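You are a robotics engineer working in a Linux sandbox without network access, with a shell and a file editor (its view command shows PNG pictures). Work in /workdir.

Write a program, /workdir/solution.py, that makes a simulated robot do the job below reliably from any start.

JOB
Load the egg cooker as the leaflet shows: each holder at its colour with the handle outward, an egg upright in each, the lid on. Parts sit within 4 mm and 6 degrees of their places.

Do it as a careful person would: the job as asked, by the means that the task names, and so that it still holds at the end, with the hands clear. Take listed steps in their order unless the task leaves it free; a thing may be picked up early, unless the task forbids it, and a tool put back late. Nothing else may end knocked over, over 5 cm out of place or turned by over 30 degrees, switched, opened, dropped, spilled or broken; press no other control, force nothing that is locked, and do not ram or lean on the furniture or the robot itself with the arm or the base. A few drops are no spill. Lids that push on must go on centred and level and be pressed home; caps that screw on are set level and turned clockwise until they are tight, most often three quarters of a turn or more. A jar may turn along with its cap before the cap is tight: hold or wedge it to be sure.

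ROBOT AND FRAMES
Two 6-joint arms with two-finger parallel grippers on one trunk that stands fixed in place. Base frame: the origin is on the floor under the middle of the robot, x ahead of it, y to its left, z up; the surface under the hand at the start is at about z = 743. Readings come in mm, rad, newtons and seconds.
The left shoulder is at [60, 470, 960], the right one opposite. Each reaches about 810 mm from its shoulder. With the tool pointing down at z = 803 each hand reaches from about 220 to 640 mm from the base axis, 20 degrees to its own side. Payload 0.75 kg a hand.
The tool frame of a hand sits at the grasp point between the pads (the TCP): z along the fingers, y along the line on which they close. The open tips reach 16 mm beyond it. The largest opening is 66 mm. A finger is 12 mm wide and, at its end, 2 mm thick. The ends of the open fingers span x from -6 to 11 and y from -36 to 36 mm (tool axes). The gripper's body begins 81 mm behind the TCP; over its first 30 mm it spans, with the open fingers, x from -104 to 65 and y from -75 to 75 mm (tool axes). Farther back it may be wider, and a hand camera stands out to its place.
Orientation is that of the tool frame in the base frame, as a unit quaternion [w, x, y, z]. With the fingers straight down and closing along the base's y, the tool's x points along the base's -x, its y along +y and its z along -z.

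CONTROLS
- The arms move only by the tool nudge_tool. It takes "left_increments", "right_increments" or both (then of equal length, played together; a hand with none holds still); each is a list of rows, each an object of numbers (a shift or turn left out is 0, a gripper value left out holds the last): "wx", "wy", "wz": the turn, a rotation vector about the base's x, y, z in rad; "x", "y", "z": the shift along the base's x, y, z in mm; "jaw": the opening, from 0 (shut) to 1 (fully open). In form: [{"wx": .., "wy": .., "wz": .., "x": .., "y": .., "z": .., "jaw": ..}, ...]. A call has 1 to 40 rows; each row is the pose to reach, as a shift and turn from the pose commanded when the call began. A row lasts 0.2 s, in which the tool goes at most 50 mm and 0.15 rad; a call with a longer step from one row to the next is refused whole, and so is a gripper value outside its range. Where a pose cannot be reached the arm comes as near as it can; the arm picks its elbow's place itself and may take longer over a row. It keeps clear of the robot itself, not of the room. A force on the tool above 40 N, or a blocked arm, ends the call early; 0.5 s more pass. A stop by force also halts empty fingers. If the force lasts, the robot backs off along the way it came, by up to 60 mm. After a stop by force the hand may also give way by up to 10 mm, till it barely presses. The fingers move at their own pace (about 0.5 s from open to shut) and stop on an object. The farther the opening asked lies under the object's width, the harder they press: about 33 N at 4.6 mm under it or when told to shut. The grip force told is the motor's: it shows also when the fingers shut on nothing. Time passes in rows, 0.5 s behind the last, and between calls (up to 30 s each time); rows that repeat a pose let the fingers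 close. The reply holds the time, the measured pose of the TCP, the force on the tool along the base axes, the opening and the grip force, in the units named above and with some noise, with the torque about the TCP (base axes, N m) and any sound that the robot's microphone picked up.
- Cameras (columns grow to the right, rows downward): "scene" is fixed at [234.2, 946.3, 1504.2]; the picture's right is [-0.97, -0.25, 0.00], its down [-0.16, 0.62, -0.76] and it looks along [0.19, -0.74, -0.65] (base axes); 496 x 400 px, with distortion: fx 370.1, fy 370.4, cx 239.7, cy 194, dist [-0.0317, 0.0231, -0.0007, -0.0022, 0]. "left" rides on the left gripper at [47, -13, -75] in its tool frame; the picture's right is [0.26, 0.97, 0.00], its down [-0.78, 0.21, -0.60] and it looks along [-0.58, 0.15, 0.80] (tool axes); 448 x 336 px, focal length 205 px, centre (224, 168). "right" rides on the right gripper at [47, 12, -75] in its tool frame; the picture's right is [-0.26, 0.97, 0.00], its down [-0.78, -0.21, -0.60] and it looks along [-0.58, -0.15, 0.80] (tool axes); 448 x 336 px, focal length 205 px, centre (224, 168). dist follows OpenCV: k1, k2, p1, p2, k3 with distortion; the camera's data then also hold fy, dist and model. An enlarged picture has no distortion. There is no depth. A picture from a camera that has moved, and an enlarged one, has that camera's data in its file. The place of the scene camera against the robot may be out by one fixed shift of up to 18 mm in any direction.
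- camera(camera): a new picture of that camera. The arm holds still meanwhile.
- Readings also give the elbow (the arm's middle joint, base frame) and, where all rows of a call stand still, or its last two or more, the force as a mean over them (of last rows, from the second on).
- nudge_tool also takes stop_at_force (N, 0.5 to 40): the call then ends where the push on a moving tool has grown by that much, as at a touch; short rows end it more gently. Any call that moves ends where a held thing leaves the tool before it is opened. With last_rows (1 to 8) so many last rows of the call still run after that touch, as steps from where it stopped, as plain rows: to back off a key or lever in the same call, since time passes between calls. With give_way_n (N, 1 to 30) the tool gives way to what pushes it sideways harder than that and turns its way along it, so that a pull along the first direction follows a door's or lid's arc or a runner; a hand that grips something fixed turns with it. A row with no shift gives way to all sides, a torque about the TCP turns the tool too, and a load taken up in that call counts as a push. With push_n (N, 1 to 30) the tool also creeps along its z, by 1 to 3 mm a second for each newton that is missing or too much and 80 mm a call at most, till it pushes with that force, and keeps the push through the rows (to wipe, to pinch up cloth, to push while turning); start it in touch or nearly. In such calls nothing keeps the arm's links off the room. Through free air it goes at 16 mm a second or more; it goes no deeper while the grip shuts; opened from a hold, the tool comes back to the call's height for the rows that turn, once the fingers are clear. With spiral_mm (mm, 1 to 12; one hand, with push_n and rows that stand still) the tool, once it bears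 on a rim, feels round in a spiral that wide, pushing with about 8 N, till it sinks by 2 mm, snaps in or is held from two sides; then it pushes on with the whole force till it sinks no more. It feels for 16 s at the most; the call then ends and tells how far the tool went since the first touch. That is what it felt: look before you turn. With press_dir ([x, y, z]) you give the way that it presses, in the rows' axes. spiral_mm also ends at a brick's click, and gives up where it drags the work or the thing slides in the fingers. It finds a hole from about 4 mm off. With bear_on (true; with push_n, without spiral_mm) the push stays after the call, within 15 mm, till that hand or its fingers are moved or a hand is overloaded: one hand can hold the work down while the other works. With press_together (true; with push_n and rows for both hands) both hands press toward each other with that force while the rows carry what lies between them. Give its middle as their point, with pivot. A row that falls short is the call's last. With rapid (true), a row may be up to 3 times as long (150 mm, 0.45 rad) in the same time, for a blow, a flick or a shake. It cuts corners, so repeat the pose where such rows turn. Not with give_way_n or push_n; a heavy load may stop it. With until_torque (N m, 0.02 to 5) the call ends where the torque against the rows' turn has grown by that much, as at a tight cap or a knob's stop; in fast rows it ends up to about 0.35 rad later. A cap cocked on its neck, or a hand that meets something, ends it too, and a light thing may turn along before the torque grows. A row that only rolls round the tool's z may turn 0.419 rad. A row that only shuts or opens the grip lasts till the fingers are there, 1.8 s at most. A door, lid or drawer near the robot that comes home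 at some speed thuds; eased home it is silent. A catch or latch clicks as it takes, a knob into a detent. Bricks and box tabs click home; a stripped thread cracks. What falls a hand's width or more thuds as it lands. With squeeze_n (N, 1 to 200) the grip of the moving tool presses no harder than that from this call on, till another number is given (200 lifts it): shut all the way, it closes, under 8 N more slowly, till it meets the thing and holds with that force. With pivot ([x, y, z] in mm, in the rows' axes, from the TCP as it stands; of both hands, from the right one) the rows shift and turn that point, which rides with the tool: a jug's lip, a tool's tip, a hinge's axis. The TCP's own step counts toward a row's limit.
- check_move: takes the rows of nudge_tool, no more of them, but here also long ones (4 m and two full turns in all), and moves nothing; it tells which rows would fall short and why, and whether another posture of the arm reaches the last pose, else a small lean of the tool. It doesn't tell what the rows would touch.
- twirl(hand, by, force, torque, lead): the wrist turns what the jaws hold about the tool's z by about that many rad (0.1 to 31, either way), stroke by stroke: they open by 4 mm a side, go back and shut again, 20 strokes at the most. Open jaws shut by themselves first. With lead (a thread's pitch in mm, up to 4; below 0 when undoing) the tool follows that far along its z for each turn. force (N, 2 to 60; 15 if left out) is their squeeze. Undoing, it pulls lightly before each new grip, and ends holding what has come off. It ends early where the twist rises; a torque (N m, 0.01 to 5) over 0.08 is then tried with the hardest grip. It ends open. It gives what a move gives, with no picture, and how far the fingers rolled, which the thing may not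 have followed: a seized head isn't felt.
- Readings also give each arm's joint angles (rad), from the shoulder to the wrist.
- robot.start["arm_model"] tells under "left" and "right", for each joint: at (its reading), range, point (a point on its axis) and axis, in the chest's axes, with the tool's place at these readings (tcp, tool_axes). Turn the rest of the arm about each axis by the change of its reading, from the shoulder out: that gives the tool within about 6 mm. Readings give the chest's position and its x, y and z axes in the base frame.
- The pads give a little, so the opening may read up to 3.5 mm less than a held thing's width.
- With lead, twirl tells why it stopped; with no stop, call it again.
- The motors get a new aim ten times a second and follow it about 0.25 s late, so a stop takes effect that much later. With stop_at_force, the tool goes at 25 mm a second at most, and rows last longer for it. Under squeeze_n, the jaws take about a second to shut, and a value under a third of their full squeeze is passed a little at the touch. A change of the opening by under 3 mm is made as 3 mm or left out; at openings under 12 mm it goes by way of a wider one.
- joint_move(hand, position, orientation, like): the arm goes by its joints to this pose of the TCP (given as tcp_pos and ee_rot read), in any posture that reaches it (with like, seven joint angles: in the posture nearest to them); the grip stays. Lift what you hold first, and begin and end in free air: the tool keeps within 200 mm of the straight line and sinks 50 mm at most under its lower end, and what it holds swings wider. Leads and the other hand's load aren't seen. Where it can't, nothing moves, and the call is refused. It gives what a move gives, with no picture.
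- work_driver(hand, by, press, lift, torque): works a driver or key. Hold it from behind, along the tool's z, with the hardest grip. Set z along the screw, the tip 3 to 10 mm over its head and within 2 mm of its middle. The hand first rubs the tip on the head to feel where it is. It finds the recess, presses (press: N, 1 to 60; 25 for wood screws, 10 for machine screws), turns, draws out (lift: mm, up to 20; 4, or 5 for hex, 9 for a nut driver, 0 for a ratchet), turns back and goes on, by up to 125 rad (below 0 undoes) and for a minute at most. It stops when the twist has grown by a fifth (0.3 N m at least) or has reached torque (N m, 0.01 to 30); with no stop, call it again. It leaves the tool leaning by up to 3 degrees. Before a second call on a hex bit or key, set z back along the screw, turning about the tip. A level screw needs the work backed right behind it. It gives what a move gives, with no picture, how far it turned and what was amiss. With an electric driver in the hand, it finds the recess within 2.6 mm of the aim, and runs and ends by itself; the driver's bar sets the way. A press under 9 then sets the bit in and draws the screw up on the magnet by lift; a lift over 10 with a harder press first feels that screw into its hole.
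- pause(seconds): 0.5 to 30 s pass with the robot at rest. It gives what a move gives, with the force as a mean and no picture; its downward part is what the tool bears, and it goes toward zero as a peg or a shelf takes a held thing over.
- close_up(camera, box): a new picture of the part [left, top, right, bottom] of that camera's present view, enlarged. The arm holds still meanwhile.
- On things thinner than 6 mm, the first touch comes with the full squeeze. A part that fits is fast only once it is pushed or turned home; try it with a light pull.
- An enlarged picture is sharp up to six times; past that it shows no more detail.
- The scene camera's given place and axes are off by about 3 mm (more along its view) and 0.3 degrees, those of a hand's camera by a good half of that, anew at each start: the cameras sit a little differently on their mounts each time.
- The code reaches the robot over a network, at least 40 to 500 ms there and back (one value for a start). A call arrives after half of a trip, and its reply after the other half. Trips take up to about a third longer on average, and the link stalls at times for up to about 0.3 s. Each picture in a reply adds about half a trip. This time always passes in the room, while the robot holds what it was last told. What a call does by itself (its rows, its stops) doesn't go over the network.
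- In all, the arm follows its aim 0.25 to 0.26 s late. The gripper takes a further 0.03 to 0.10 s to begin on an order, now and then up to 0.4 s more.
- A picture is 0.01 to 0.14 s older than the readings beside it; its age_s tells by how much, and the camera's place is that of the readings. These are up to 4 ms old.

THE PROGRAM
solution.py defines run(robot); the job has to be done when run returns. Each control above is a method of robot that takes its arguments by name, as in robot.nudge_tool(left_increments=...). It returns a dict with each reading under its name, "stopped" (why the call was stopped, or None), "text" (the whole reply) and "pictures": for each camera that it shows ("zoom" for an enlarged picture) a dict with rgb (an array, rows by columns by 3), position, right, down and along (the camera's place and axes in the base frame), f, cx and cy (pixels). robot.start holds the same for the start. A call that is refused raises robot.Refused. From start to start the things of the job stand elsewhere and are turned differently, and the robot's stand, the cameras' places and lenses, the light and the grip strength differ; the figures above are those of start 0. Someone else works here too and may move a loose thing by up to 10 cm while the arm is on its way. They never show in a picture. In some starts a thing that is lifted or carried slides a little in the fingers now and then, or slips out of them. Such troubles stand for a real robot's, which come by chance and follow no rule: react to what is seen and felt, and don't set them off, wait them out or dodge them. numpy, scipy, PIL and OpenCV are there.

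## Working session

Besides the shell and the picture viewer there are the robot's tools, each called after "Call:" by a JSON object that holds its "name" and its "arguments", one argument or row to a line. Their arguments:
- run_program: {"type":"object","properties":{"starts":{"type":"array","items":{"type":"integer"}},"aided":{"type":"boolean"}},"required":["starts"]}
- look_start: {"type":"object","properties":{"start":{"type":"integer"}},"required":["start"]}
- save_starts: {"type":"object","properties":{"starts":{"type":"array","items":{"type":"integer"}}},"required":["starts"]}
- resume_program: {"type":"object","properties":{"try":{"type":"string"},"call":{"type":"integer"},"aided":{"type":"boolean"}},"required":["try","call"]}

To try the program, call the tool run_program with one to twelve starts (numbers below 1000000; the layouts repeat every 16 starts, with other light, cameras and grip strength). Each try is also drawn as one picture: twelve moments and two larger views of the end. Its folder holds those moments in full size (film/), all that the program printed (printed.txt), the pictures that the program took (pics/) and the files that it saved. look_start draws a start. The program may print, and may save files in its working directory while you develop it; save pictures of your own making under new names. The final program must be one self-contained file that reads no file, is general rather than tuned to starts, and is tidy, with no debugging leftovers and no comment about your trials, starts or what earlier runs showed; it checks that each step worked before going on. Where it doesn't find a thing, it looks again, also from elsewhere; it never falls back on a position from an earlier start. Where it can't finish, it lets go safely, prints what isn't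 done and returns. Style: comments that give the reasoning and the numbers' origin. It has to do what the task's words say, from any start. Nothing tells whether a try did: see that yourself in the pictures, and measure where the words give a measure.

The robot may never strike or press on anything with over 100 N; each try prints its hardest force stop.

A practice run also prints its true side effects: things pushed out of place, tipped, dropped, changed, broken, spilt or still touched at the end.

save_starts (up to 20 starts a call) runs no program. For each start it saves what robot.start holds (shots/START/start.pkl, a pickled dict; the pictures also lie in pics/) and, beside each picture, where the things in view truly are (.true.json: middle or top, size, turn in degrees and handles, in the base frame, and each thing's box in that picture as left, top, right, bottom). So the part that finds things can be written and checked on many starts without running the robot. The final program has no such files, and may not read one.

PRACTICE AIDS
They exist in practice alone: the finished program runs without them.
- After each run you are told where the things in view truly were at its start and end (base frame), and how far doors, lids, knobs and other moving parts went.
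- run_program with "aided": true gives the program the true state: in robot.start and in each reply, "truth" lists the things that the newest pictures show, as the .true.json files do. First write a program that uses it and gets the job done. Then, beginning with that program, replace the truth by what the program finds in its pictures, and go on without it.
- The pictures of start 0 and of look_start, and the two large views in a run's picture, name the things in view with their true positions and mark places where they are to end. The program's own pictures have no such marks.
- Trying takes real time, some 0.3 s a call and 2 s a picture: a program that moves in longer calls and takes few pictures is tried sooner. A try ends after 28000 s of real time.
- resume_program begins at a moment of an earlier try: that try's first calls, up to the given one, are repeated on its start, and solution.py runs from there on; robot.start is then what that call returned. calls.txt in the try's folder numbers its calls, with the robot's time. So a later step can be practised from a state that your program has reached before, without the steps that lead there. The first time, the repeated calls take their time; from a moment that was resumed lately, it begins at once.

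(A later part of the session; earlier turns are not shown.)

View /workdir/v/a.png

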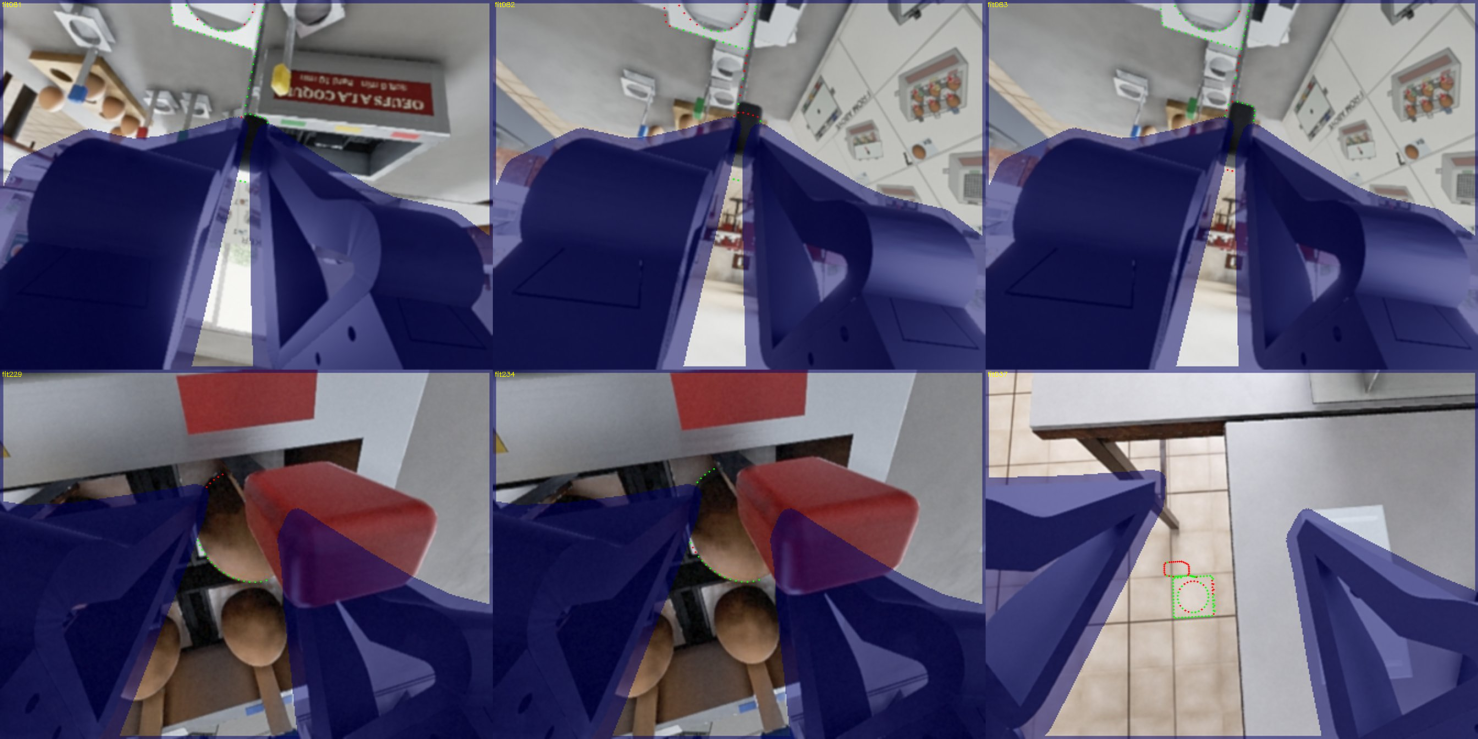

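```bash
cd /workdir && wc -l parts/*.py && cat parts/1_geometry.py parts/2_shapes.py
```

```text
   86 parts/1_geometry.py
  269 parts/2_shapes.py
  188 parts/3_vision.py
  274 parts/4_belief.py
  240 parts/5_arm.py
  222 parts/6_plan.py
  338 parts/7_job.py
  100 parts/debug.py
 1717 total
"""Load the egg cooker in the leaflet's order: guard, grid, six holders, six eggs, lid.

Every part is an edge model that is fitted to enlarged pictures.  All fits feed one Kalman
filter, which also learns the errors of the arms and cameras.  Most places lie beyond the reach
of a hand that points straight down, so grasps and paths are searched for against solid models.
Units: mm, rad, N.  A pose is a 4 x 4 matrix; most functions also take stacks of them.
"""
import itertools

import cv2
import numpy as np
from numpy.linalg import inv, norm
from scipy.spatial.transform import Rotation

DEG = np.pi / 180
SIDES = (-1, 1)


class Trouble(Exception):
    """A step did not go as planned; the message tells what was seen or felt."""


# ------------------------------------------------------------------------------------ geometry

def twist(step):
    """The pose for a shift and a rotation vector, given as six numbers."""
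    step = np.asarray(step, float)
    rows = step.reshape(-1, 6)
    poses = np.tile(np.eye(4), (len(rows), 1, 1))
    poses[:, :3, :3] = Rotation.from_rotvec(rows[:, 3:]).as_matrix()
    poses[:, :3, 3] = rows[:, :3]
    return poses.reshape(step.shape[:-1] + (4, 4))


def untwist(pose):
    return np.concatenate([pose[..., :3, 3],
                           Rotation.from_matrix(pose[..., :3, :3]).as_rotvec()], -1)


def shift(x=0.0, y=0.0, z=0.0):
    offset = np.stack(np.broadcast_arrays(x, y, z), -1)
    poses = np.tile(np.eye(4), offset.shape[:-1] + (1, 1))
    poses[..., :3, 3] = offset
    return poses


def about(axis, angle):
    """The pose turned by `angle` about the axis "x", "y" or "z"."""
    i, j = {"x": (1, 2), "y": (2, 0), "z": (0, 1)}[axis]
    poses = np.tile(np.eye(4), np.shape(angle) + (1, 1))
    poses[..., i, i] = poses[..., j, j] = np.cos(angle)
    poses[..., j, i] = np.sin(angle)
    poses[..., i, j] = -np.sin(angle)
    return poses


def flat(x, y, z, yaw):
    return shift(x, y, z) @ about("z", yaw)


def moved(pose, points):
    """Points of a frame, expressed in the frame that holds its pose."""
    return points @ np.swapaxes(pose[..., :3, :3], -1, -2) + pose[..., None, :3, 3]


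def unit(vectors):
    return vectors / (norm(vectors, axis=-1, keepdims=True) + 1e-12)


def yaw_of(pose):
    return np.arctan2(pose[..., 1, 0], pose[..., 0, 0])


def tilt_of(pose):
    return np.arccos(np.clip(pose[..., 2, 2], -1, 1))


def wrapped(angle, period=2 * np.pi):
    return (angle + period / 2) % period - period / 2


def lattice(*axes):
    """All combinations of the axes' values, one to a row."""
    return np.stack(np.meshgrid(*axes, indexing="ij"), -1).reshape(-1, len(axes))


# -------------------------------------------------------------------------------------- shapes
# An edge sample is nine numbers: its place, its direction and the way to its brighter side
# (zero where that depends on the light).  All sizes were measured in enlarged pictures.

def line(start, end, count, bright=(0, 0, 0)):
    start, end = np.array(start, float), np.array(end, float)
    places = start + np.outer((np.arange(count) + 0.5) / count, end - start)
    return np.c_[places, np.tile(np.r_[unit(end - start), bright], (count, 1))]


def rectangle(x, y, z, half_x, half_y, spacing, inside=0):
    """A level rectangle; `inside` is 1 if it is brighter than what surrounds it, -1 if darker."""
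    count_x, count_y = (max(1, round(2 * half / spacing)) for half in (half_x, half_y))
    edges = []
    for side in SIDES:
        at_x, at_y = x + side * half_x, y + side * half_y
        edges += [line((x - half_x, at_y, z), (x + half_x, at_y, z), count_x,
                       (0, -side * inside, 0)),
                  line((at_x, y - half_y, z), (at_x, y + half_y, z), count_y,
                       (-side * inside, 0, 0))]
    return np.vstack(edges)


def circle(x, y, z, radius, count, inside=0):
    angle = (np.arange(count) + 0.5) * 2 * np.pi / count
    out = np.c_[np.cos(angle), np.sin(angle), np.zeros(count)]
    return np.c_[(x, y, z) + radius * out, np.cross((0, 0, 1), out), -inside * out]


def box(x, y, half_x, half_y, bottom, top):
    return x - half_x, y - half_y, bottom, x + half_x, y + half_y, top


def box_skin(corners, spacing):
    """Points that cover the surface of a box."""
    low, high = np.array(corners[:3], float), np.array(corners[3:], float)
    points = lattice(*(np.linspace(a, b, int(np.ceil((b - a) / spacing)) + 1)
                       for a, b in zip(low, high)))
    return points[(np.isclose(points, low) | np.isclose(points, high)).any(1)]


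def turned_body(radii, heights):
    """The farthest point in given directions of a convex body that is round about z."""
    def farthest(directions):
        level = norm(directions[:, :2], axis=1)
        best = (np.outer(level, radii) + np.outer(directions[:, 2], heights)).argmax(1)
        return np.c_[unit(directions[:, :2]) * np.take(radii, best)[:, None],
                     np.take(heights, best)]
    return farthest


def silhouette(farthest, count, eye):
    """Evenly spread edge samples on the outline of a convex body as seen from `eye`."""
    sight = unit(farthest(np.array([[1.0, 1, 1], [-1, -1, -1]])).mean(0) - eye)
    across = unit(np.cross(sight, np.eye(3)[np.abs(sight).argmin()]))
    angle = np.arange(48) * 2 * np.pi / 48
    fan = np.outer(np.cos(angle), across) + np.outer(np.sin(angle), np.cross(sight, across))
    normals = fan
    for _ in range(2):  # in perspective the grazing rays spread, and the normals lean with them
        rays = farthest(normals) - eye
        normals = unit(fan - np.outer((rays * fan).sum(1) / (rays @ sight), sight))
    corners = farthest(normals)
    chords = np.roll(corners, -1, 0) - corners
    lengths = norm(np.cross(chords, sight), axis=1) + 1e-9
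    run = np.r_[0, np.cumsum(lengths)]
    wanted = (np.arange(count) + 0.5) / count * run[-1]
    index = np.searchsorted(run, wanted) - 1
    places = corners[index] + chords[index] * ((wanted - run[index]) / lengths[index])[:, None]
    along = unit(np.cross((normals + np.roll(normals, -1, 0))[index], places - eye))
    return np.c_[places, along, np.zeros((count, 3))]


class Shape:
    """What a kind of thing looks like (edges, one curved body) and fills (boxes, balls)."""

    def __init__(self, edges=(), boxes=(), balls=(), curved=None, period=2 * np.pi, clear=False,
                 toppled=()):
        self.edges = np.vstack(list(edges) + [np.zeros((0, 9))])
        self.boxes = np.array(boxes, float).reshape(-1, 6)
        self.balls = np.array(balls, float).reshape(-1, 4)
        self.curved = curved    # its farthest-point function and its number of samples
        self.period = period    # the turn about z after which it looks the same; 0 if round
        self.clear = clear      # whether it hides none of its own edges
        directions = unit(box_skin((-1, -1, -1, 1, 1, 1), 0.7))
        self.skin = np.vstack([box_skin(corners, 13) for corners in self.boxes]
                              + [ball[:3] + ball[3] * directions for ball in self.balls])
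        self.low, self.high = self.skin.min(0), self.skin.max(0)
        self.corners = lattice(*zip(self.low, self.high))
        self.radius = norm(self.skin[:, :2], axis=1).max()
        self.rests = [np.eye(4)]    # its poses on a table: upright, then those after a fall
        for turn in toppled:
            skin = moved(turn, self.skin)
            self.rests.append(shift(*-skin[:, :2].mean(0), -skin[:, 2].min()) @ turn)

    def seen_from(self, eye, stride=1):
        """The edge samples that the shape itself does not hide."""
        edges = self.edges[::stride]
        if not self.clear:
            edges = edges[~self.hides(edges[:, :3], eye, -0.15)]
        return np.vstack([edges, silhouette(*self.curved, eye)[::stride]]) if self.curved else edges

    def hides(self, points, eye, grown):
        """Whether the shape, grown by so much, lies between each point and the eye."""
        rays = (eye - points)[:, None] + 1e-9
        near = (self.boxes[:, :3] - grown - points[:, None]) / rays
        far = (self.boxes[:, 3:] + grown - points[:, None]) / rays
        enter, leave = np.minimum(near, far).max(2), np.maximum(near, far).min(2)
        to_ball = self.balls[:, :3] - points[:, None]
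        share = np.clip((to_ball * rays).sum(2) / (rays * rays).sum(2), 0, 1)
        miss = norm(to_ball - share[..., None] * rays, axis=2)
        return (((enter < leave) & (leave > 0) & (enter < 1)).any(1)
                | (miss < self.balls[:, 3] + grown).any(1))

    def distance(self, points):
        """How far each point is from the solid; below zero inside it."""
        nearest = np.full(len(points), np.inf, np.float32)
        columns = np.ascontiguousarray(points.T, np.float32)
        for corners in self.boxes.astype(np.float32):
            gap = np.maximum(corners[:3, None] - columns, columns - corners[3:, None])
            nearest = np.minimum(nearest, norm(np.maximum(gap, 0), axis=0)
                                 + np.minimum(gap.max(0), 0))
        for ball in self.balls.astype(np.float32):
            nearest = np.minimum(nearest, norm(columns - ball[:3, None], axis=0) - ball[3])
        return nearest


# Each shape has its origin in the middle of its underside.  The cooker's x runs along it and its
# y away from the side with the label.
RIM, FLOOR = 110.0, 30.0    # the cooker's rim and the floor of its 204 x 142 mm well
GUARD_PLATE = 12.0          # top of the guard's plate, on which the grid and the holders stand
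GRID_WALL = 22.0
RING = 21.0                 # top of a holder's ring plate
KNOB = np.array([0, 29, 101.0])   # middle of a holder's 18 x 12 x 26 mm handle
EGG_IN_RING, EGG_IN_BOARD = 5.5, 6.0    # height of an egg's underside there
EGG_WAIST = 24.5            # height of an egg's widest part
LID_RIB = 5.0               # the ribs under the lid sink so far into the well
COLUMNS, ROW = (70, 0, -70), 39     # the cells, in the leaflet's order of columns
MARK_ROW = 82.5             # the colour marks on the rim


def fin_edges(bottom, top):
    """The 44 x 4 mm fin by which the guard and the grid are carried."""
    return [rectangle(0, 0, top, 22, 2, 5)] + [line((x, y, bottom), (x, y, top), 3)
                                               for x in (-22, 22) for y in (-2, 2)]


def cooker_shape():
    edges = [rectangle(0, 0, RIM, 102, 71, 4, -1), rectangle(0, 0, RIM - 2, 119.8, 91.7, 12),
             rectangle(0, 0, 0, 120, 92, 16)]
    edges += [rectangle(x, side * MARK_ROW, RIM + 0.5, 16, 5.5, 4.5)
              for x in COLUMNS for side in SIDES]
    edges += [line((-100, -92.5, z), (100, -92.5, z), 16) for z in (35.4, 85)]   # the label
    edges += [line((x, -92.5, 35.4), (x, -92.5, 85), 6) for x in (-100, 100)]
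    walls = []
    for side in SIDES:   # the upper outer edges are rounded, hence the narrower top layer
        walls += [box(0, side * 81.5, 120, 10.5, 0, RIM - 2), box(side * 111, 0, 9, 71, 0, RIM - 2),
                  box(0, side * 80, 117, 9, RIM - 3, RIM),
                  box(side * 109.5, 0, 7.5, 71, RIM - 3, RIM)]
    return Shape(edges, walls + [box(0, 0, 102, 71, 0, FLOOR), box(0, 0, 144, 12, 0, 5)])


def guard_shape():
    holes = [circle(9.79 * i, 9.55 * j, GUARD_PLATE, 2.7, 4, -1)
             for i in range(-9, 10, 3) for j in (-6, -4, -2, 2, 4, 6)]
    feet = [box(90 * i, 57 * j, 5, 5, 0, GUARD_PLATE - 2) for i in SIDES for j in SIDES]
    return Shape([rectangle(0, 0, GUARD_PLATE, 100, 69, 4)] + holes + fin_edges(GUARD_PLATE, 34),
                 [box(0, 0, 100, 69, GUARD_PLATE - 2, GUARD_PLATE),
                  box(0, 0, 22, 2, GUARD_PLATE, 34)] + feet, period=np.pi)


def grid_shape():
    edges = fin_edges(27, 52) + [rectangle(0, 0, 27, 28, 12, 8)]
    walls = [box(0, 0, 22, 2, 27, 52), box(0, 0, 28, 12, 24, 27)]
    for y in (-ROW, ROW):
        edges += [rectangle(0, y, GRID_WALL, 99.5, 29.5, 6), rectangle(0, y, 0, 99.5, 29.5, 8, -1)]
        walls += [box(0, y + side * 28.25, 99.5, 1.25, 0, GRID_WALL) for side in SIDES]
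        for x in COLUMNS:
            edges += [rectangle(x, y, GRID_WALL, 27, 27, 9, -1), rectangle(x, y, 0, 27, 27, 9, 1)]
            walls += [box(x + side * 28.25, y, 1.25, 27, 0, GRID_WALL) for side in SIDES]
    return Shape(edges, walls, period=np.pi)


def holder_shape():
    edges = [rectangle(0, 0, RING, 25, 25, 4), rectangle(0, 0, 3, 25, 25, 7),
             circle(0, 0, RING, 19.5, 28)]
    edges += [line((side * 6, 24, 24), (side * 6, 24, 86), 14) for side in SIDES]
    solids = [box(0, 0, 25, 25, 0, 3), box(0, 0, 25, 25, RING - 2, RING),
              box(0, 24, 5.6, 1, 3, 88), box(0, KNOB[1], 9, 6, 88, 114)]
    falls = [about("y", 100 * DEG), about("y", -100 * DEG), about("x", 117 * DEG),
             about("x", -84 * DEG)]     # on a plate's edge and the handle
    return Shape(edges, solids, toppled=falls,
                 curved=(lambda way: KNOB + np.sign(way) * (6, 3, 10) + 3 * unit(way), 36))


def egg_shape():
    angle = np.linspace(0, np.pi, 120)
    radii = 21.37 * np.abs(np.sin(angle)) ** 1.07 * (1 + 0.15 * np.cos(angle))
    balls = [(0, 0, 20, 19.8), (0, 0, 25, 21.5), (0, 0, 34, 19), (0, 0, 43, 13.7)]
    return Shape(balls=balls, curved=(turned_body(radii, 28.5 * (1 - np.cos(angle))), 64),
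                 period=0, toppled=[about("y", 98 * DEG)])


def lid_shape():
    edges = [rectangle(0, 0, 7.5, 114, 58, 6)]
    edges += [rectangle(side * 97.5, 0, LID_RIB, 3, 50, 8, 1) for side in SIDES]
    solids = [box(0, 0, 114, 58, LID_RIB, 9), box(0, 0, 9, 9, 9, 32)]
    solids += [box(side * 97.5, 0, 2.5, 50, 0, LID_RIB) for side in SIDES]
    knob = turned_body((8.5, 10.2, 10.9, 10.9, 10.2, 8.5), (20, 20.7, 22.4, 29.6, 31.3, 32))
    return Shape(edges, solids, curved=(knob, 32), period=np.pi, clear=True)


def board_shape():
    holes = [circle(x, y, 20, 18, 8) for x in (-33, 33) for y in (-66, 0, 66)]
    return Shape([rectangle(0, 0, 20, 66, 100, 6), rectangle(0, 0, 0, 66, 100, 8)] + holes,
                 [box(0, 0, 66, 100, 0, 20)], period=np.pi)


def leaflet_shape():
    """A 420 x 302 mm card that leans back by 30 degrees, with the frames round its drawings."""
    def at(x, up):
        return x, up * np.sin(30 * DEG), up * np.cos(30 * DEG)
    edges = [line(at(-201, up), at(201, up), 20) for up in (0, 96, 184, 272, 302)]
    edges += [line(at(x, 8), at(x, 272), 16) for x in (-210, 0, 210)]
    edges += [line(at(x, 96), at(x, 272), 10) for x in (-100.5, 100.5)]
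    steps = [(-210, at(0, up + 20)[1], at(0, up)[2], 210, 170, at(0, up + 20)[2])
             for up in range(0, 300, 20)]
    return Shape(edges, steps, clear=True)


COOKER, GUARD, GRID, HOLDER = cooker_shape(), guard_shape(), grid_shape(), holder_shape()
EGG, LID, BOARD, LEAFLET = egg_shape(), lid_shape(), board_shape(), leaflet_shape()
NAMES = {COOKER: "cooker", LEAFLET: "leaflet", GUARD: "element guard", GRID: "holder grid",
         LID: "lid", BOARD: "egg board", HOLDER: "holder", EGG: "egg"}
# The plate that carries the robot's shoulders, in the base frame.  It overhangs the table.
PEDESTAL = Shape(boxes=[(120, -605, 775, 180, 605, 835)])

# A finger in cross-sections: tool z, its x from and to, and its inner and outer face counted from
# half the opening.  The inner faces lean, so flat things are held by the very tips.
FINGER = np.array([(16, -3, 9, 0, 2), (0, -8, 12, 1.2, 8), (-15, -14, 15, 2.3, 14),
                   (-30, -19, 18, 3.4, 21), (-38, -22, 21, 4, 23.5), (-47, -25, 27, 4.7, 25.5),
                   (-57, -28, 28, 5.5, 26.5), (-66, -21, 21, 6, 26.5), (-73, -21, 21, 6.5, 26.5)])
TIP = np.array([3.0, 0, 16])    # midway between the finger tips, in the tool frame
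# The rest of the hand: rail, its top plate, hand camera, the housing opposite, neck and wrist.
HAND = np.vstack([box_skin(box(0, 0, 19, 77, -100, -73), 14),
                  box_skin(box(0, 0, 34, 45, -104, -95), 18),
                  box_skin(box(52, 0, 13, 26, -96, -74), 13),
                  box_skin(box(-88, 0, 27, 27, -138, -93), 15),
                  box_skin(box(-14, 0, 28, 20, -135, -88), 24),
                  box_skin(box(0, 0, 30, 30, -225, -135), 30)])


def finger_sections(opening, heights):
    """Points round both fingers at the given tool heights: [finger, height, point, xyz]."""
    low, high, inner, outer = (np.interp(-heights, -FINGER[:, 0], column)
                               for column in FINGER.T[1:])
    ring = [np.c_[low + (high - low) * share, face + opening / 2, heights]
            for face in (inner, outer) for share in (0, 1 / 3, 2 / 3, 1)]
    return np.stack(ring, 1) * np.array([[1, -1, 1], [1, 1, 1]])[:, None, None]


FINGERS = finger_sections(0, np.array([16, 10, 4, -3, -10, -17, -24, -31, -39, -48, -57, -66]))


def hand_skin(opening):
    """Points that cover the fingers and the hand, for one opening or for many."""
    spread = np.outer(np.repeat([-0.5, 0.5, 0], [FINGERS[0].size // 3] * 2 + [len(HAND)]), (0, 1, 0))
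    return np.vstack([FINGERS.reshape(-1, 3), HAND]) + np.multiply.outer(opening, spread)
```

```bash
cd /workdir && cat parts/3_vision.py
```

```text
# -------------------------------------------------------------------------------------- vision

def camera_pose(picture):
    pose = shift(*picture["position"])
    axes = np.c_[picture["right"], picture["down"], picture["along"]]
    pose[:3, :3] = Rotation.from_matrix(axes).as_matrix()
    return pose


def sample(image, pixels, method=cv2.INTER_LINEAR, border=cv2.BORDER_CONSTANT):
    """The image's values at a table of pixel positions."""
    return cv2.remap(image, np.asarray(pixels, np.float32), None, method, borderMode=border)


class View:
    """An undistorted picture.  Poses given to it are those of a shape in the camera's frame.

    `blockers` are pairs of a shape and its pose that may hide the shape looked for.
    """

    def __init__(self, rgb, focal, centre, camera):
        self.image = cv2.GaussianBlur(np.asarray(rgb, np.float32), (0, 0), 0.7)
        self.focal, self.camera = focal, camera
        self.centre = np.float32(centre) - 0.5   # OpenCV counts from a pixel's middle
        self.free = np.zeros(rgb.shape[:2], np.uint8)
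        self.free[3:-3, 3:-3] = 1
        self.fields = {}

    def pixels(self, points):
        return points[..., :2] * (self.focal / np.maximum(points[..., 2:], 1)) + self.centre

    def cover(self, points, margin):
        """Leave out of all fits what the convex hull of these points covers."""
        hull = cv2.convexHull(np.clip(self.pixels(points), -2e4, 2e4).astype(np.int32))
        cv2.fillConvexPoly(self.free, hull, 0)
        cv2.polylines(self.free, [hull], True, 0, 2 * int(margin) + 1)

    def is_free(self, points):
        return sample(self.free, self.pixels(points)[None], cv2.INTER_NEAREST)[0] > 0

    def visible(self, shape, pose, blockers, in_picture=True):
        edges = shape.seen_from(inv(pose)[:3, 3])
        if in_picture:
            edges = edges[self.is_free(moved(pose, edges[:, :3]))]
        return edges[~self.blocked(moved(pose, edges[:, :3]), blockers)]

    @staticmethod
    def blocked(points, blockers):
        hidden = np.zeros(len(points), bool)
        for shape, pose in blockers:
            middle = moved(pose, shape.corners).mean(0)
            if (norm(np.cross(unit(points), middle), axis=1) < norm(shape.high - shape.low) / 2).any():
                back = inv(pose)
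                hidden |= shape.hides(moved(back, points), back[:3, 3], 0.5)
        return hidden

    def normals(self, pose, edges):
        """Each sample's pixel, its normal in the picture and the sign of its brighter side."""
        places = self.pixels(moved(pose, edges[:, :3]))
        along, bright = (self.pixels(moved(pose, edges[:, :3] + 0.1 * edges[:, k:k + 3])) - places
                         for k in (3, 6))
        normals = unit(along)[:, ::-1] * (-1, 1)
        return places, normals, np.sign((bright * normals).sum(1))

    def field(self, blur):
        """Edge directions as (cos, sin) of the doubled angle, spread over `blur` pixels.

        Returns the field and the factor by which it is smaller than the picture.
        """
        level = max(0, round(2 * np.log2(blur)))
        if not self.fields:
            smooth = cv2.GaussianBlur(self.image, (0, 0), 0.8)
            dx, dy = cv2.Sobel(smooth, -1, 1, 0, scale=1 / 8), cv2.Sobel(smooth, -1, 0, 1, scale=1 / 8)
            doubled = np.dstack([(dx * dx - dy * dy).sum(2), 2 * (dx * dy).sum(2)])
            # Edges count alike whatever their contrast, once it is well over the grain.
            self.fields["sharp"] = doubled * (self.free / (norm(doubled, axis=2) + 12))[..., None]
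        if level not in self.fields:
            blur = 2 ** (level / 2)
            scale = min(1, 1.5 / blur)
            small = cv2.resize(self.fields["sharp"], None, fx=scale, fy=scale,
                               interpolation=cv2.INTER_AREA)
            self.fields[level] = cv2.GaussianBlur(small, (0, 0), blur * scale) * (1 + blur / 2), scale
        return self.fields[level]

    def agreement(self, pose, edges, points, blur):
        """How well the picture's edges agree with each set of `points`: `edges` moved a little."""
        field, scale = self.field(blur)
        normal_x, normal_y = self.normals(pose, edges)[1].T
        wanted = np.c_[normal_x ** 2 - normal_y ** 2, 2 * normal_x * normal_y].astype(np.float32)
        lens = np.diag([self.focal * scale, self.focal * scale, 1, 0])[:3]
        lens[:2, 2] = (self.centre + 0.5) * scale - 0.5
        found = sample(field, cv2.perspectiveTransform(points, lens))
        return found.reshape(len(points), -1) @ wanted.ravel() / len(edges)

    def seek(self, shape, pose, spread, blockers):
        """The best of many poses drawn round `pose` with the covariance `spread`."""
        edges = self.visible(shape, pose, blockers, in_picture=False)
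        if len(edges) < 10:
            return pose
        edges = edges[::1 + len(edges) // 150]
        steps = np.random.default_rng(0).normal(size=(3000, 6)) @ np.linalg.cholesky(spread).T
        steps[0] = 0
        for scale in (1.3, 0.5, 0.2, 0.08):
            points = moved(pose @ twist(scale * steps), edges[:, :3])
            scatter = np.median(norm(self.pixels(points[:100]) - self.pixels(points[0]), axis=2))
            if scatter < 2:
                break
            doubt = 0.004 * scale ** 2 * (steps @ inv(spread) * steps).sum(1)
            score = self.agreement(pose, edges, points, max(1, scatter / 6)) - doubt
            pose = pose @ twist(scale * steps[score.argmax()])
        return pose

    def nearest_edges(self, pose, edges, reach):
        """Search along each sample's normal: the edge's pixel, the normal, and if there is one."""
        places, normals, signs = self.normals(pose, edges)
        offsets = np.arange(-reach - 1, reach + 1.01, 0.5)
        track = places[:, None] + offsets[:, None] * normals[:, None]
        sideways = (normals[:, ::-1] * (-1, 1))[:, None]
        left, middle, right = (sample(self.image, track + k * sideways, cv2.INTER_CUBIC,
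                                      cv2.BORDER_REPLICATE) for k in (-1.5, 0, 1.5))
        profile = (left + middle + right) / 3
        slope = profile[:, 2:] - profile[:, :-2]
        strength = np.where(signs[:, None] == 0, np.sqrt((slope ** 2).mean(2)),
                            slope.mean(2) * signs[:, None])
        before, here, after = strength[:, :-2], strength[:, 1:-1], strength[:, 2:]
        askew = np.sqrt(((right - left)[:, 2:-2] ** 2).mean(2)) / 3
        # A peak of over 2 grey levels a pixel that runs within about 30 degrees of the model's edge.
        peak = (here > before) & (here >= after) & (here > 2) & (askew < 0.6 * here)
        merit = peak * np.abs(here) ** 0.5 * np.exp(-(offsets[2:-2] / reach) ** 2)
        best = np.arange(len(edges)), merit.argmax(1)
        bend = np.minimum(before[best] - 2 * here[best] + after[best], -1e-6)
        offset = offsets[2:-2][best[1]] + np.clip(0.25 * (before[best] - after[best]) / bend, -1, 1)
        return places + offset[:, None] * normals, normals, peak[best]

    def fit(self, shape, start, expected, spread, blockers):
        """Move the shape from `start` onto the picture's edges, given where it is expected.

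        Returns the pose, the information matrix that the edges add, the share of the visible
        samples that lie on an edge, and their number.
        """
        pose, prior = start, inv(spread)
        per_mm = self.focal / max(moved(start, shape.corners)[:, 2].mean(), 60)
        tolerance = max(1.1, 0.6 * per_mm)   # the models are good to about 0.6 mm
        for reach in np.ceil(np.array([6, 3.5, 2, 2]) * tolerance):
            edges = self.visible(shape, pose, blockers)
            if len(edges) < 10:
                return pose, np.zeros((6, 6)), 0.0, 0
            targets, normals, found = self.nearest_edges(pose, edges, reach)
            for width in reach * np.array([0.5, 0.4, 0.3, 0.25]):
                points = moved(pose, edges[:, :3])
                misses = ((targets - self.pixels(points)) * normals).sum(1)
                depth = points[:, 2:]
                pull = np.c_[normals, -(normals * points[:, :2] / depth).sum(1)] * self.focal / depth
                pull = pull @ pose[:3, :3]
                slopes = np.c_[pull, np.cross(edges[:, :3], pull)]
                # Robust weights; neighbouring samples err alike, so each counts for a third.
                weights = found / (1 + (misses / width) ** 2) ** 2 / (3 * (tolerance / 2) ** 2)
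                information = slopes.T @ (slopes * weights[:, None])
                gradient = slopes.T @ (weights * misses) - prior @ untwist(inv(expected) @ pose)
                pose = pose @ twist(np.linalg.solve(information + prior, gradient))
        hits = int((found & (np.abs(misses) < tolerance)).sum())
        return pose, information, hits / len(edges), hits

    def shows(self, points, world):
        """Which of these points of the base frame can be seen."""
        points = moved(inv(self.camera.pose), points)
        return self.is_free(points) & ~self.blocked(points, world.blockers(self))

    def colour(self, points, blockers=()):
        """The median colour at those of the points that can be seen, or None."""
        seen = self.is_free(points) & ~self.blocked(points, blockers)
        if seen.mean() < 0.3:
            return None
        return np.median(sample(self.image, self.pixels(points[seen])[None])[0], 0)


def colour_name(colour, metal):
    """Name a handle's or a mark's colour; bare metal beside it tells the light's cast and strength."""
    if colour is None or metal is None:
        return None
    relative = (colour + 1) / (metal + 1)
    hue, saturation, value = cv2.cvtColor(np.float32([[relative]]), cv2.COLOR_RGB2HSV)[0, 0]
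    if saturation < 0.3 or value * saturation < 0.13:
        return "white" if value > 0.65 else "black"
    hues = {"red": 0, "yellow": 52, "green": 125, "blue": 215}
    return min(hues, key=lambda name: abs(wrapped(hue - hues[name], 360)))
```

```bash
cd /workdir && cat parts/4_belief.py
```

```text
# ------------------------------------------------------------------------------ what is where

class Belief:
    """A Kalman filter over the errors of all frames, six numbers to a frame."""

    def __init__(self):
        self.errors = np.zeros(0)
        self.covariance = np.zeros((0, 0))

    def new_slot(self):
        self.errors = np.pad(self.errors, (0, 6))
        self.covariance = np.pad(self.covariance, (0, 6))
        return np.arange(len(self.errors) - 6, len(self.errors))

    def predict(self, camera, frame):
        """The frame's pose as the camera should see it, and its derivatives by the errors."""
        expected = inv(camera.pose) @ frame.pose
        slopes = np.zeros((6, len(self.errors)))
        for index in np.union1d(camera.slots(), frame.slots()):
            self.errors[index] += 1e-5
            slopes[:, index] = untwist(inv(camera.pose @ expected) @ frame.pose) / 1e-5
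            self.errors[index] -= 1e-5
        return expected, slopes

    def correct(self, slopes, spread, step, information):
        """Take in a fit that moved a predicted pose with covariance `spread` by `step`."""
        gain = self.covariance @ slopes.T @ inv(spread)
        self.errors += gain @ step
        self.covariance -= gain @ (spread - inv(inv(spread) + information)) @ gain.T
        self.covariance = (self.covariance + self.covariance.T) / 2


def doubt(level, height, tilt, yaw):
    """Standard deviations of a pose's six numbers, from mm and degrees."""
    return np.array([level, level, height, tilt * DEG, tilt * DEG, yaw * DEG])


class Frame:
    """A pose relative to a parent frame (None for the base), with an error that is estimated."""

    def __init__(self, belief, parent, base, deviation):
        self.belief, self.slot = belief, belief.new_slot()
        self.parent, self.base = parent, base
        self.fade(0, deviation)

    @property
    def local(self):
        return self.base @ twist(self.belief.errors[self.slot])

    @property
    def pose(self):
        return self.parent.pose @ self.local if self.parent else self.local

    def slots(self):
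        return np.r_[self.parent.slots(), self.slot] if self.parent else self.slot

    def attach(self, parent, pose):
        """From now on the frame rides on `parent`, starting from `pose` in the base frame."""
        self.parent, self.base = parent, inv(parent.pose) @ pose
        self.fade(0, np.zeros(6))

    def loosen(self, deviation, axes=None):
        """Add doubt, along and about its own axes or those of another pose in the base frame."""
        axes = np.eye(4) if axes is None else inv(self.pose) @ axes
        turn, lever = axes[:3, :3], np.cross(axes[:3, 3], axes[:3, :3].T).T
        factor = np.block([[turn, lever], [0 * turn, turn]]) * deviation
        self.belief.covariance[np.ix_(self.slot, self.slot)] += factor @ factor.T

    def fade(self, kept, deviation):
        """Forget the error's estimate but for the share `kept`."""
        self.belief.errors[self.slot] *= kept
        self.belief.covariance[self.slot] *= kept
        self.belief.covariance[:, self.slot] *= kept
        self.loosen(np.sqrt(1 - kept ** 2) * deviation)


class Thing(Frame):
    def __init__(self, shape, parent, pose, colour):
        super().__init__(parent.belief, parent, inv(parent.pose) @ pose, np.zeros(6))
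        self.shape, self.colour = shape, colour

    @property
    def middle(self):
        return moved(self.pose, self.shape.corners).mean(0)

    def surroundings(self, margin):
        """The corners of a box round the thing."""
        corners = moved(self.pose, self.shape.corners)
        return corners + margin * np.sign(corners - self.middle)

    def __str__(self):
        return f"{self.colour} holder" if self.colour else NAMES[self.shape]


WORK_AREA = (190, -720, 950, 860)   # x and y from and to: what the arms reach, and a little more
FIT_NOISE = doubt(0.2, 0.3, 0.15, 0.1)  # what the models' own errors leave open in one picture
GOOD_FIT = 0.55     # share of samples on an edge; clutter gives up to 0.45, a true fit 0.6 or more


class World:
    """The things found so far, and the means to find and follow them in pictures."""

    def __init__(self):
        self.belief = Belief()
        self.table = Frame(self.belief, None, shift(z=743), doubt(0, 10, 0, 0))
        self.things = []
        self.vacated = {}   # shape: the place from which such a thing has last gone

    def all(self, shape):
        return [thing for thing in self.things if thing.shape is shape]

    @property
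    def height(self):
        return self.table.pose[2, 3]

    def forget(self, thing):
        debug_say("forget", thing, thing.pose[:3, 3])  # DEBUG
        self.things.remove(thing)
        self.vacated[thing.shape] = np.r_[thing.middle[:2], self.height]

    def blockers(self, view, but=None):
        back = inv(view.camera.pose)
        return [(thing.shape, back @ thing.pose) for thing in self.things if thing is not but]

    def share_in_view(self, view, thing):
        pose = inv(view.camera.pose) @ thing.pose
        return (len(view.visible(thing.shape, pose, self.blockers(view, thing)))
                / len(thing.shape.seen_from(inv(pose)[:3, 3])))

    def observe(self, view, thing, seek=True):
        """Correct all estimates by a picture of the thing; False if it is not where expected."""
        expected, slopes = self.belief.predict(view.camera, thing)
        spread = slopes @ self.belief.covariance @ slopes.T + np.diag(FIT_NOISE ** 2)
        # Distance comes from apparent size, which blur and bevels falsify by about 0.15 mm a side.
        sight = inv(expected)[:3, 3] * 0.15 / thing.shape.radius
        spread[:3, :3] += np.outer(sight, sight)
        blockers = self.blockers(view, thing)
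        starts = [expected] + ([view.seek(thing.shape, expected, spread, blockers)] if seek else [])
        if np.allclose(starts[0], starts[-1]):
            starts = starts[:1]
        pose, information, quality, hits = max(
            (view.fit(thing.shape, start, expected, spread, blockers) for start in starts),
            key=lambda fit: fit[3])
        step = untwist(inv(expected) @ pose)
        surprise = step @ inv(spread) @ step
        debug_fit(view, thing, pose, blockers, quality, hits, step, surprise)  # DEBUG
        if quality < GOOD_FIT or hits < 20 or surprise > 40:   # 6 is usual for six numbers
            return False
        self.belief.correct(slopes, spread, step, information)
        return True

    def track(self, view, thing):
        """Like observe, but allowing that the thing has been nudged or has slid."""
        if self.observe(view, thing):
            return True
        before = self.belief.covariance.copy()
        thing.loosen(doubt(6, 0, 0, 6) if thing.parent is self.table else doubt(4, 4, 5, 5),
                     shift(*thing.middle))
        if thing.shape is not COOKER and self.observe(view, thing):
            return True
        self.belief.covariance = before
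        return False

    def candidates(self, view, shape, rest, area):
        """Places and turns on the table at which the picture resembles the shape, best first."""
        back, skin = inv(view.camera.pose), moved(rest, shape.skin)
        radius = norm(skin[:, :2], axis=1).max()
        period = shape.period if rest is shape.rests[0] else 2 * np.pi
        step = 4 if radius < 60 else 6
        yaws = np.arange(0, period or 1e-3, 1.5 * step / radius)
        if shape is LEAFLET:    # it is there to be read, so it faces the robot more or less
            yaws = yaws[np.sin(yaws) < -0.6]
        side = 24 * step    # within a patch this wide the shape shows the same edges
        offsets = lattice(*[np.arange(0, side, step) - side / 2] * 2, [0])
        found = []
        for x, y in lattice(np.arange(area[0], area[2], side), np.arange(area[1], area[3], side)):
            middle = np.array([x + side / 2, y + side / 2, self.height])
            places = middle + offsets
            usable = view.is_free(moved(back, places + (0, 0, min(skin[:, 2].max(), 30))))
            for thing in self.things:
                if {thing.shape, shape} != {EGG, BOARD}:
                    local = moved(inv(thing.pose), places + (0, 0, 10))
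                    usable &= ((local < thing.shape.low) | (local > thing.shape.high)).any(1)
            if not usable.any():
                continue
            places, slides = places[usable], np.float32(offsets[usable] @ back[:3, :3].T)
            for yaw in yaws:
                pose = back @ flat(*middle, yaw) @ rest
                edges = shape.seen_from(inv(pose)[:3, 3], 1 + len(shape.edges) // 100)
                points = np.repeat(slides[:, None], len(edges), 1)
                points += np.float32(moved(pose, edges[:, :3]))
                blur = 0.55 * step * view.focal / max(pose[2, 3], 100)
                scores = view.agreement(pose, edges, points, blur)
                found += [(scores[k], *places[k], yaw)
                          for k in np.argsort(-scores)[:2 if period else 60]]
        chosen = []
        for _, x, y, z, yaw in sorted(found, reverse=True)[:3000]:
            if all(np.hypot(x - a, y - b) > 2.5 * step
                   or abs(wrapped(yaw - c, period or 1)) * radius > 5 * step for a, b, c in chosen):
                chosen.append((x, y, yaw))
                yield back @ flat(x, y, z, yaw) @ rest

    def discover(self, view, shape, wanted, area):
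        """Add up to `wanted` things of this shape that are on the table and not yet known.

        Toppled ones are looked for as well once such a thing has gone from where it was.
        """
        fits, blockers = [], self.blockers(view)
        for rest in shape.rests[:None if shape in self.vacated else 1]:
            spread = np.diag((doubt(8, 4, 0.3, 8) if rest is shape.rests[0] else doubt(7, 7, 6, 6)) ** 2)
            for pose in itertools.islice(self.candidates(view, shape, rest, area), 8 + 8 * wanted):
                start = view.seek(shape, pose, spread / 6, blockers)
                pose, _, quality, hits = view.fit(shape, start, pose, spread, blockers)
                fits.append((quality * hits, pose, spread, rest))
        for _, pose, spread, rest in sorted(fits, key=lambda fit: -fit[0]):
            # Those taken meanwhile may hide parts of this one, so it is judged anew.
            pose, _, quality, hits = view.fit(shape, pose, pose, spread / 9, self.blockers(view))
            needed = 0.3 * len(shape.seen_from(inv(pose)[:3, 3]))
            debug_cand(view, shape, pose, quality, hits, needed)  # DEBUG
            if quality >= GOOD_FIT and hits >= needed and self.admit(view, shape, rest, pose):
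                wanted -= 1
                if not wanted:
                    break

    def admit(self, view, shape, rest, pose):
        """Make a thing of a fit if its colour is right and its place is free."""
        blockers, colour, height = self.blockers(view), None, self.height
        found, upright = view.camera.pose @ pose @ inv(rest), rest is shape.rests[0]
        if shape is HOLDER:
            colour = colour_name(
                view.colour(moved(pose, KNOB + lattice((-3, 3), (-2, 2), (-6, 0, 6))), blockers),
                view.colour(moved(pose, circle(0, 0, RING, 23, 12)[:, :3]), blockers))
            if colour is None or colour in [thing.colour for thing in self.things]:
                return False
        if shape is EGG:
            shell = view.colour(moved(pose, lattice((-8, 0, 8), (-8, 0, 8), (26, 38))), blockers)
            if shell is None or shell[0] < 80 or shell[0] < 1.15 * shell[2]:   # brown and lit
                return False
            if any((np.abs((inv(board.pose) @ found)[:2, 3]) < BOARD.high[:2]).all()
                   for board in self.all(BOARD)):
                height += EGG_IN_BOARD if upright else 2 * EGG_IN_BOARD
        eye = view.camera.pose[:3, 3]   # slide it along the line of sight onto what it stands on
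        place = eye + (found[:3, 3] - eye) * (height - eye[2]) / (found[2, 3] - eye[2])
        standing = flat(*place, yaw_of(found)) @ rest
        others = [thing for thing in self.things if {thing.shape, shape} != {EGG, BOARD}]
        middle = moved(standing, shape.corners).mean(0)
        if (clearance(moved(standing, shape.skin)[None], others)[0] < -4
                or any(norm(thing.middle - middle) < 30 for thing in others)):
            return False
        thing = Thing(shape, self.table, standing, colour)
        thing.loosen(doubt(30, 0.3, 0.1, 10) if upright else doubt(30, 2, 6, 10), shift(*middle))
        if not self.observe(view, thing, seek=False):
            return False
        self.things.append(thing)
        debug_say("found", thing, thing.middle, round(tilt_of(thing.pose) / DEG))  # DEBUG
        return True


def clearance(points, things, limit=25.0):
    """For each set of points, its least distance from the things' solids, up to `limit`."""
    flat_points = points.reshape(-1, 3)
    x, y, z = np.ascontiguousarray(flat_points.T, np.float32)
    nearest = np.full(len(flat_points), limit, np.float32)
    for shape, pose in [(thing.shape, thing.pose) for thing in things] + [(PEDESTAL, np.eye(4))]:
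        corners = moved(pose, shape.corners)
        low, high = corners.min(0) - limit, corners.max(0) + limit
        near = np.flatnonzero((z < high[2]) & (x > low[0]) & (x < high[0])
                              & (y > low[1]) & (y < high[1]))
        if len(near):
            nearest[near] = np.minimum(nearest[near],
                                       shape.distance(moved(inv(pose), flat_points[near])))
    return nearest.reshape(points.shape[:-1]).min(-1)
```

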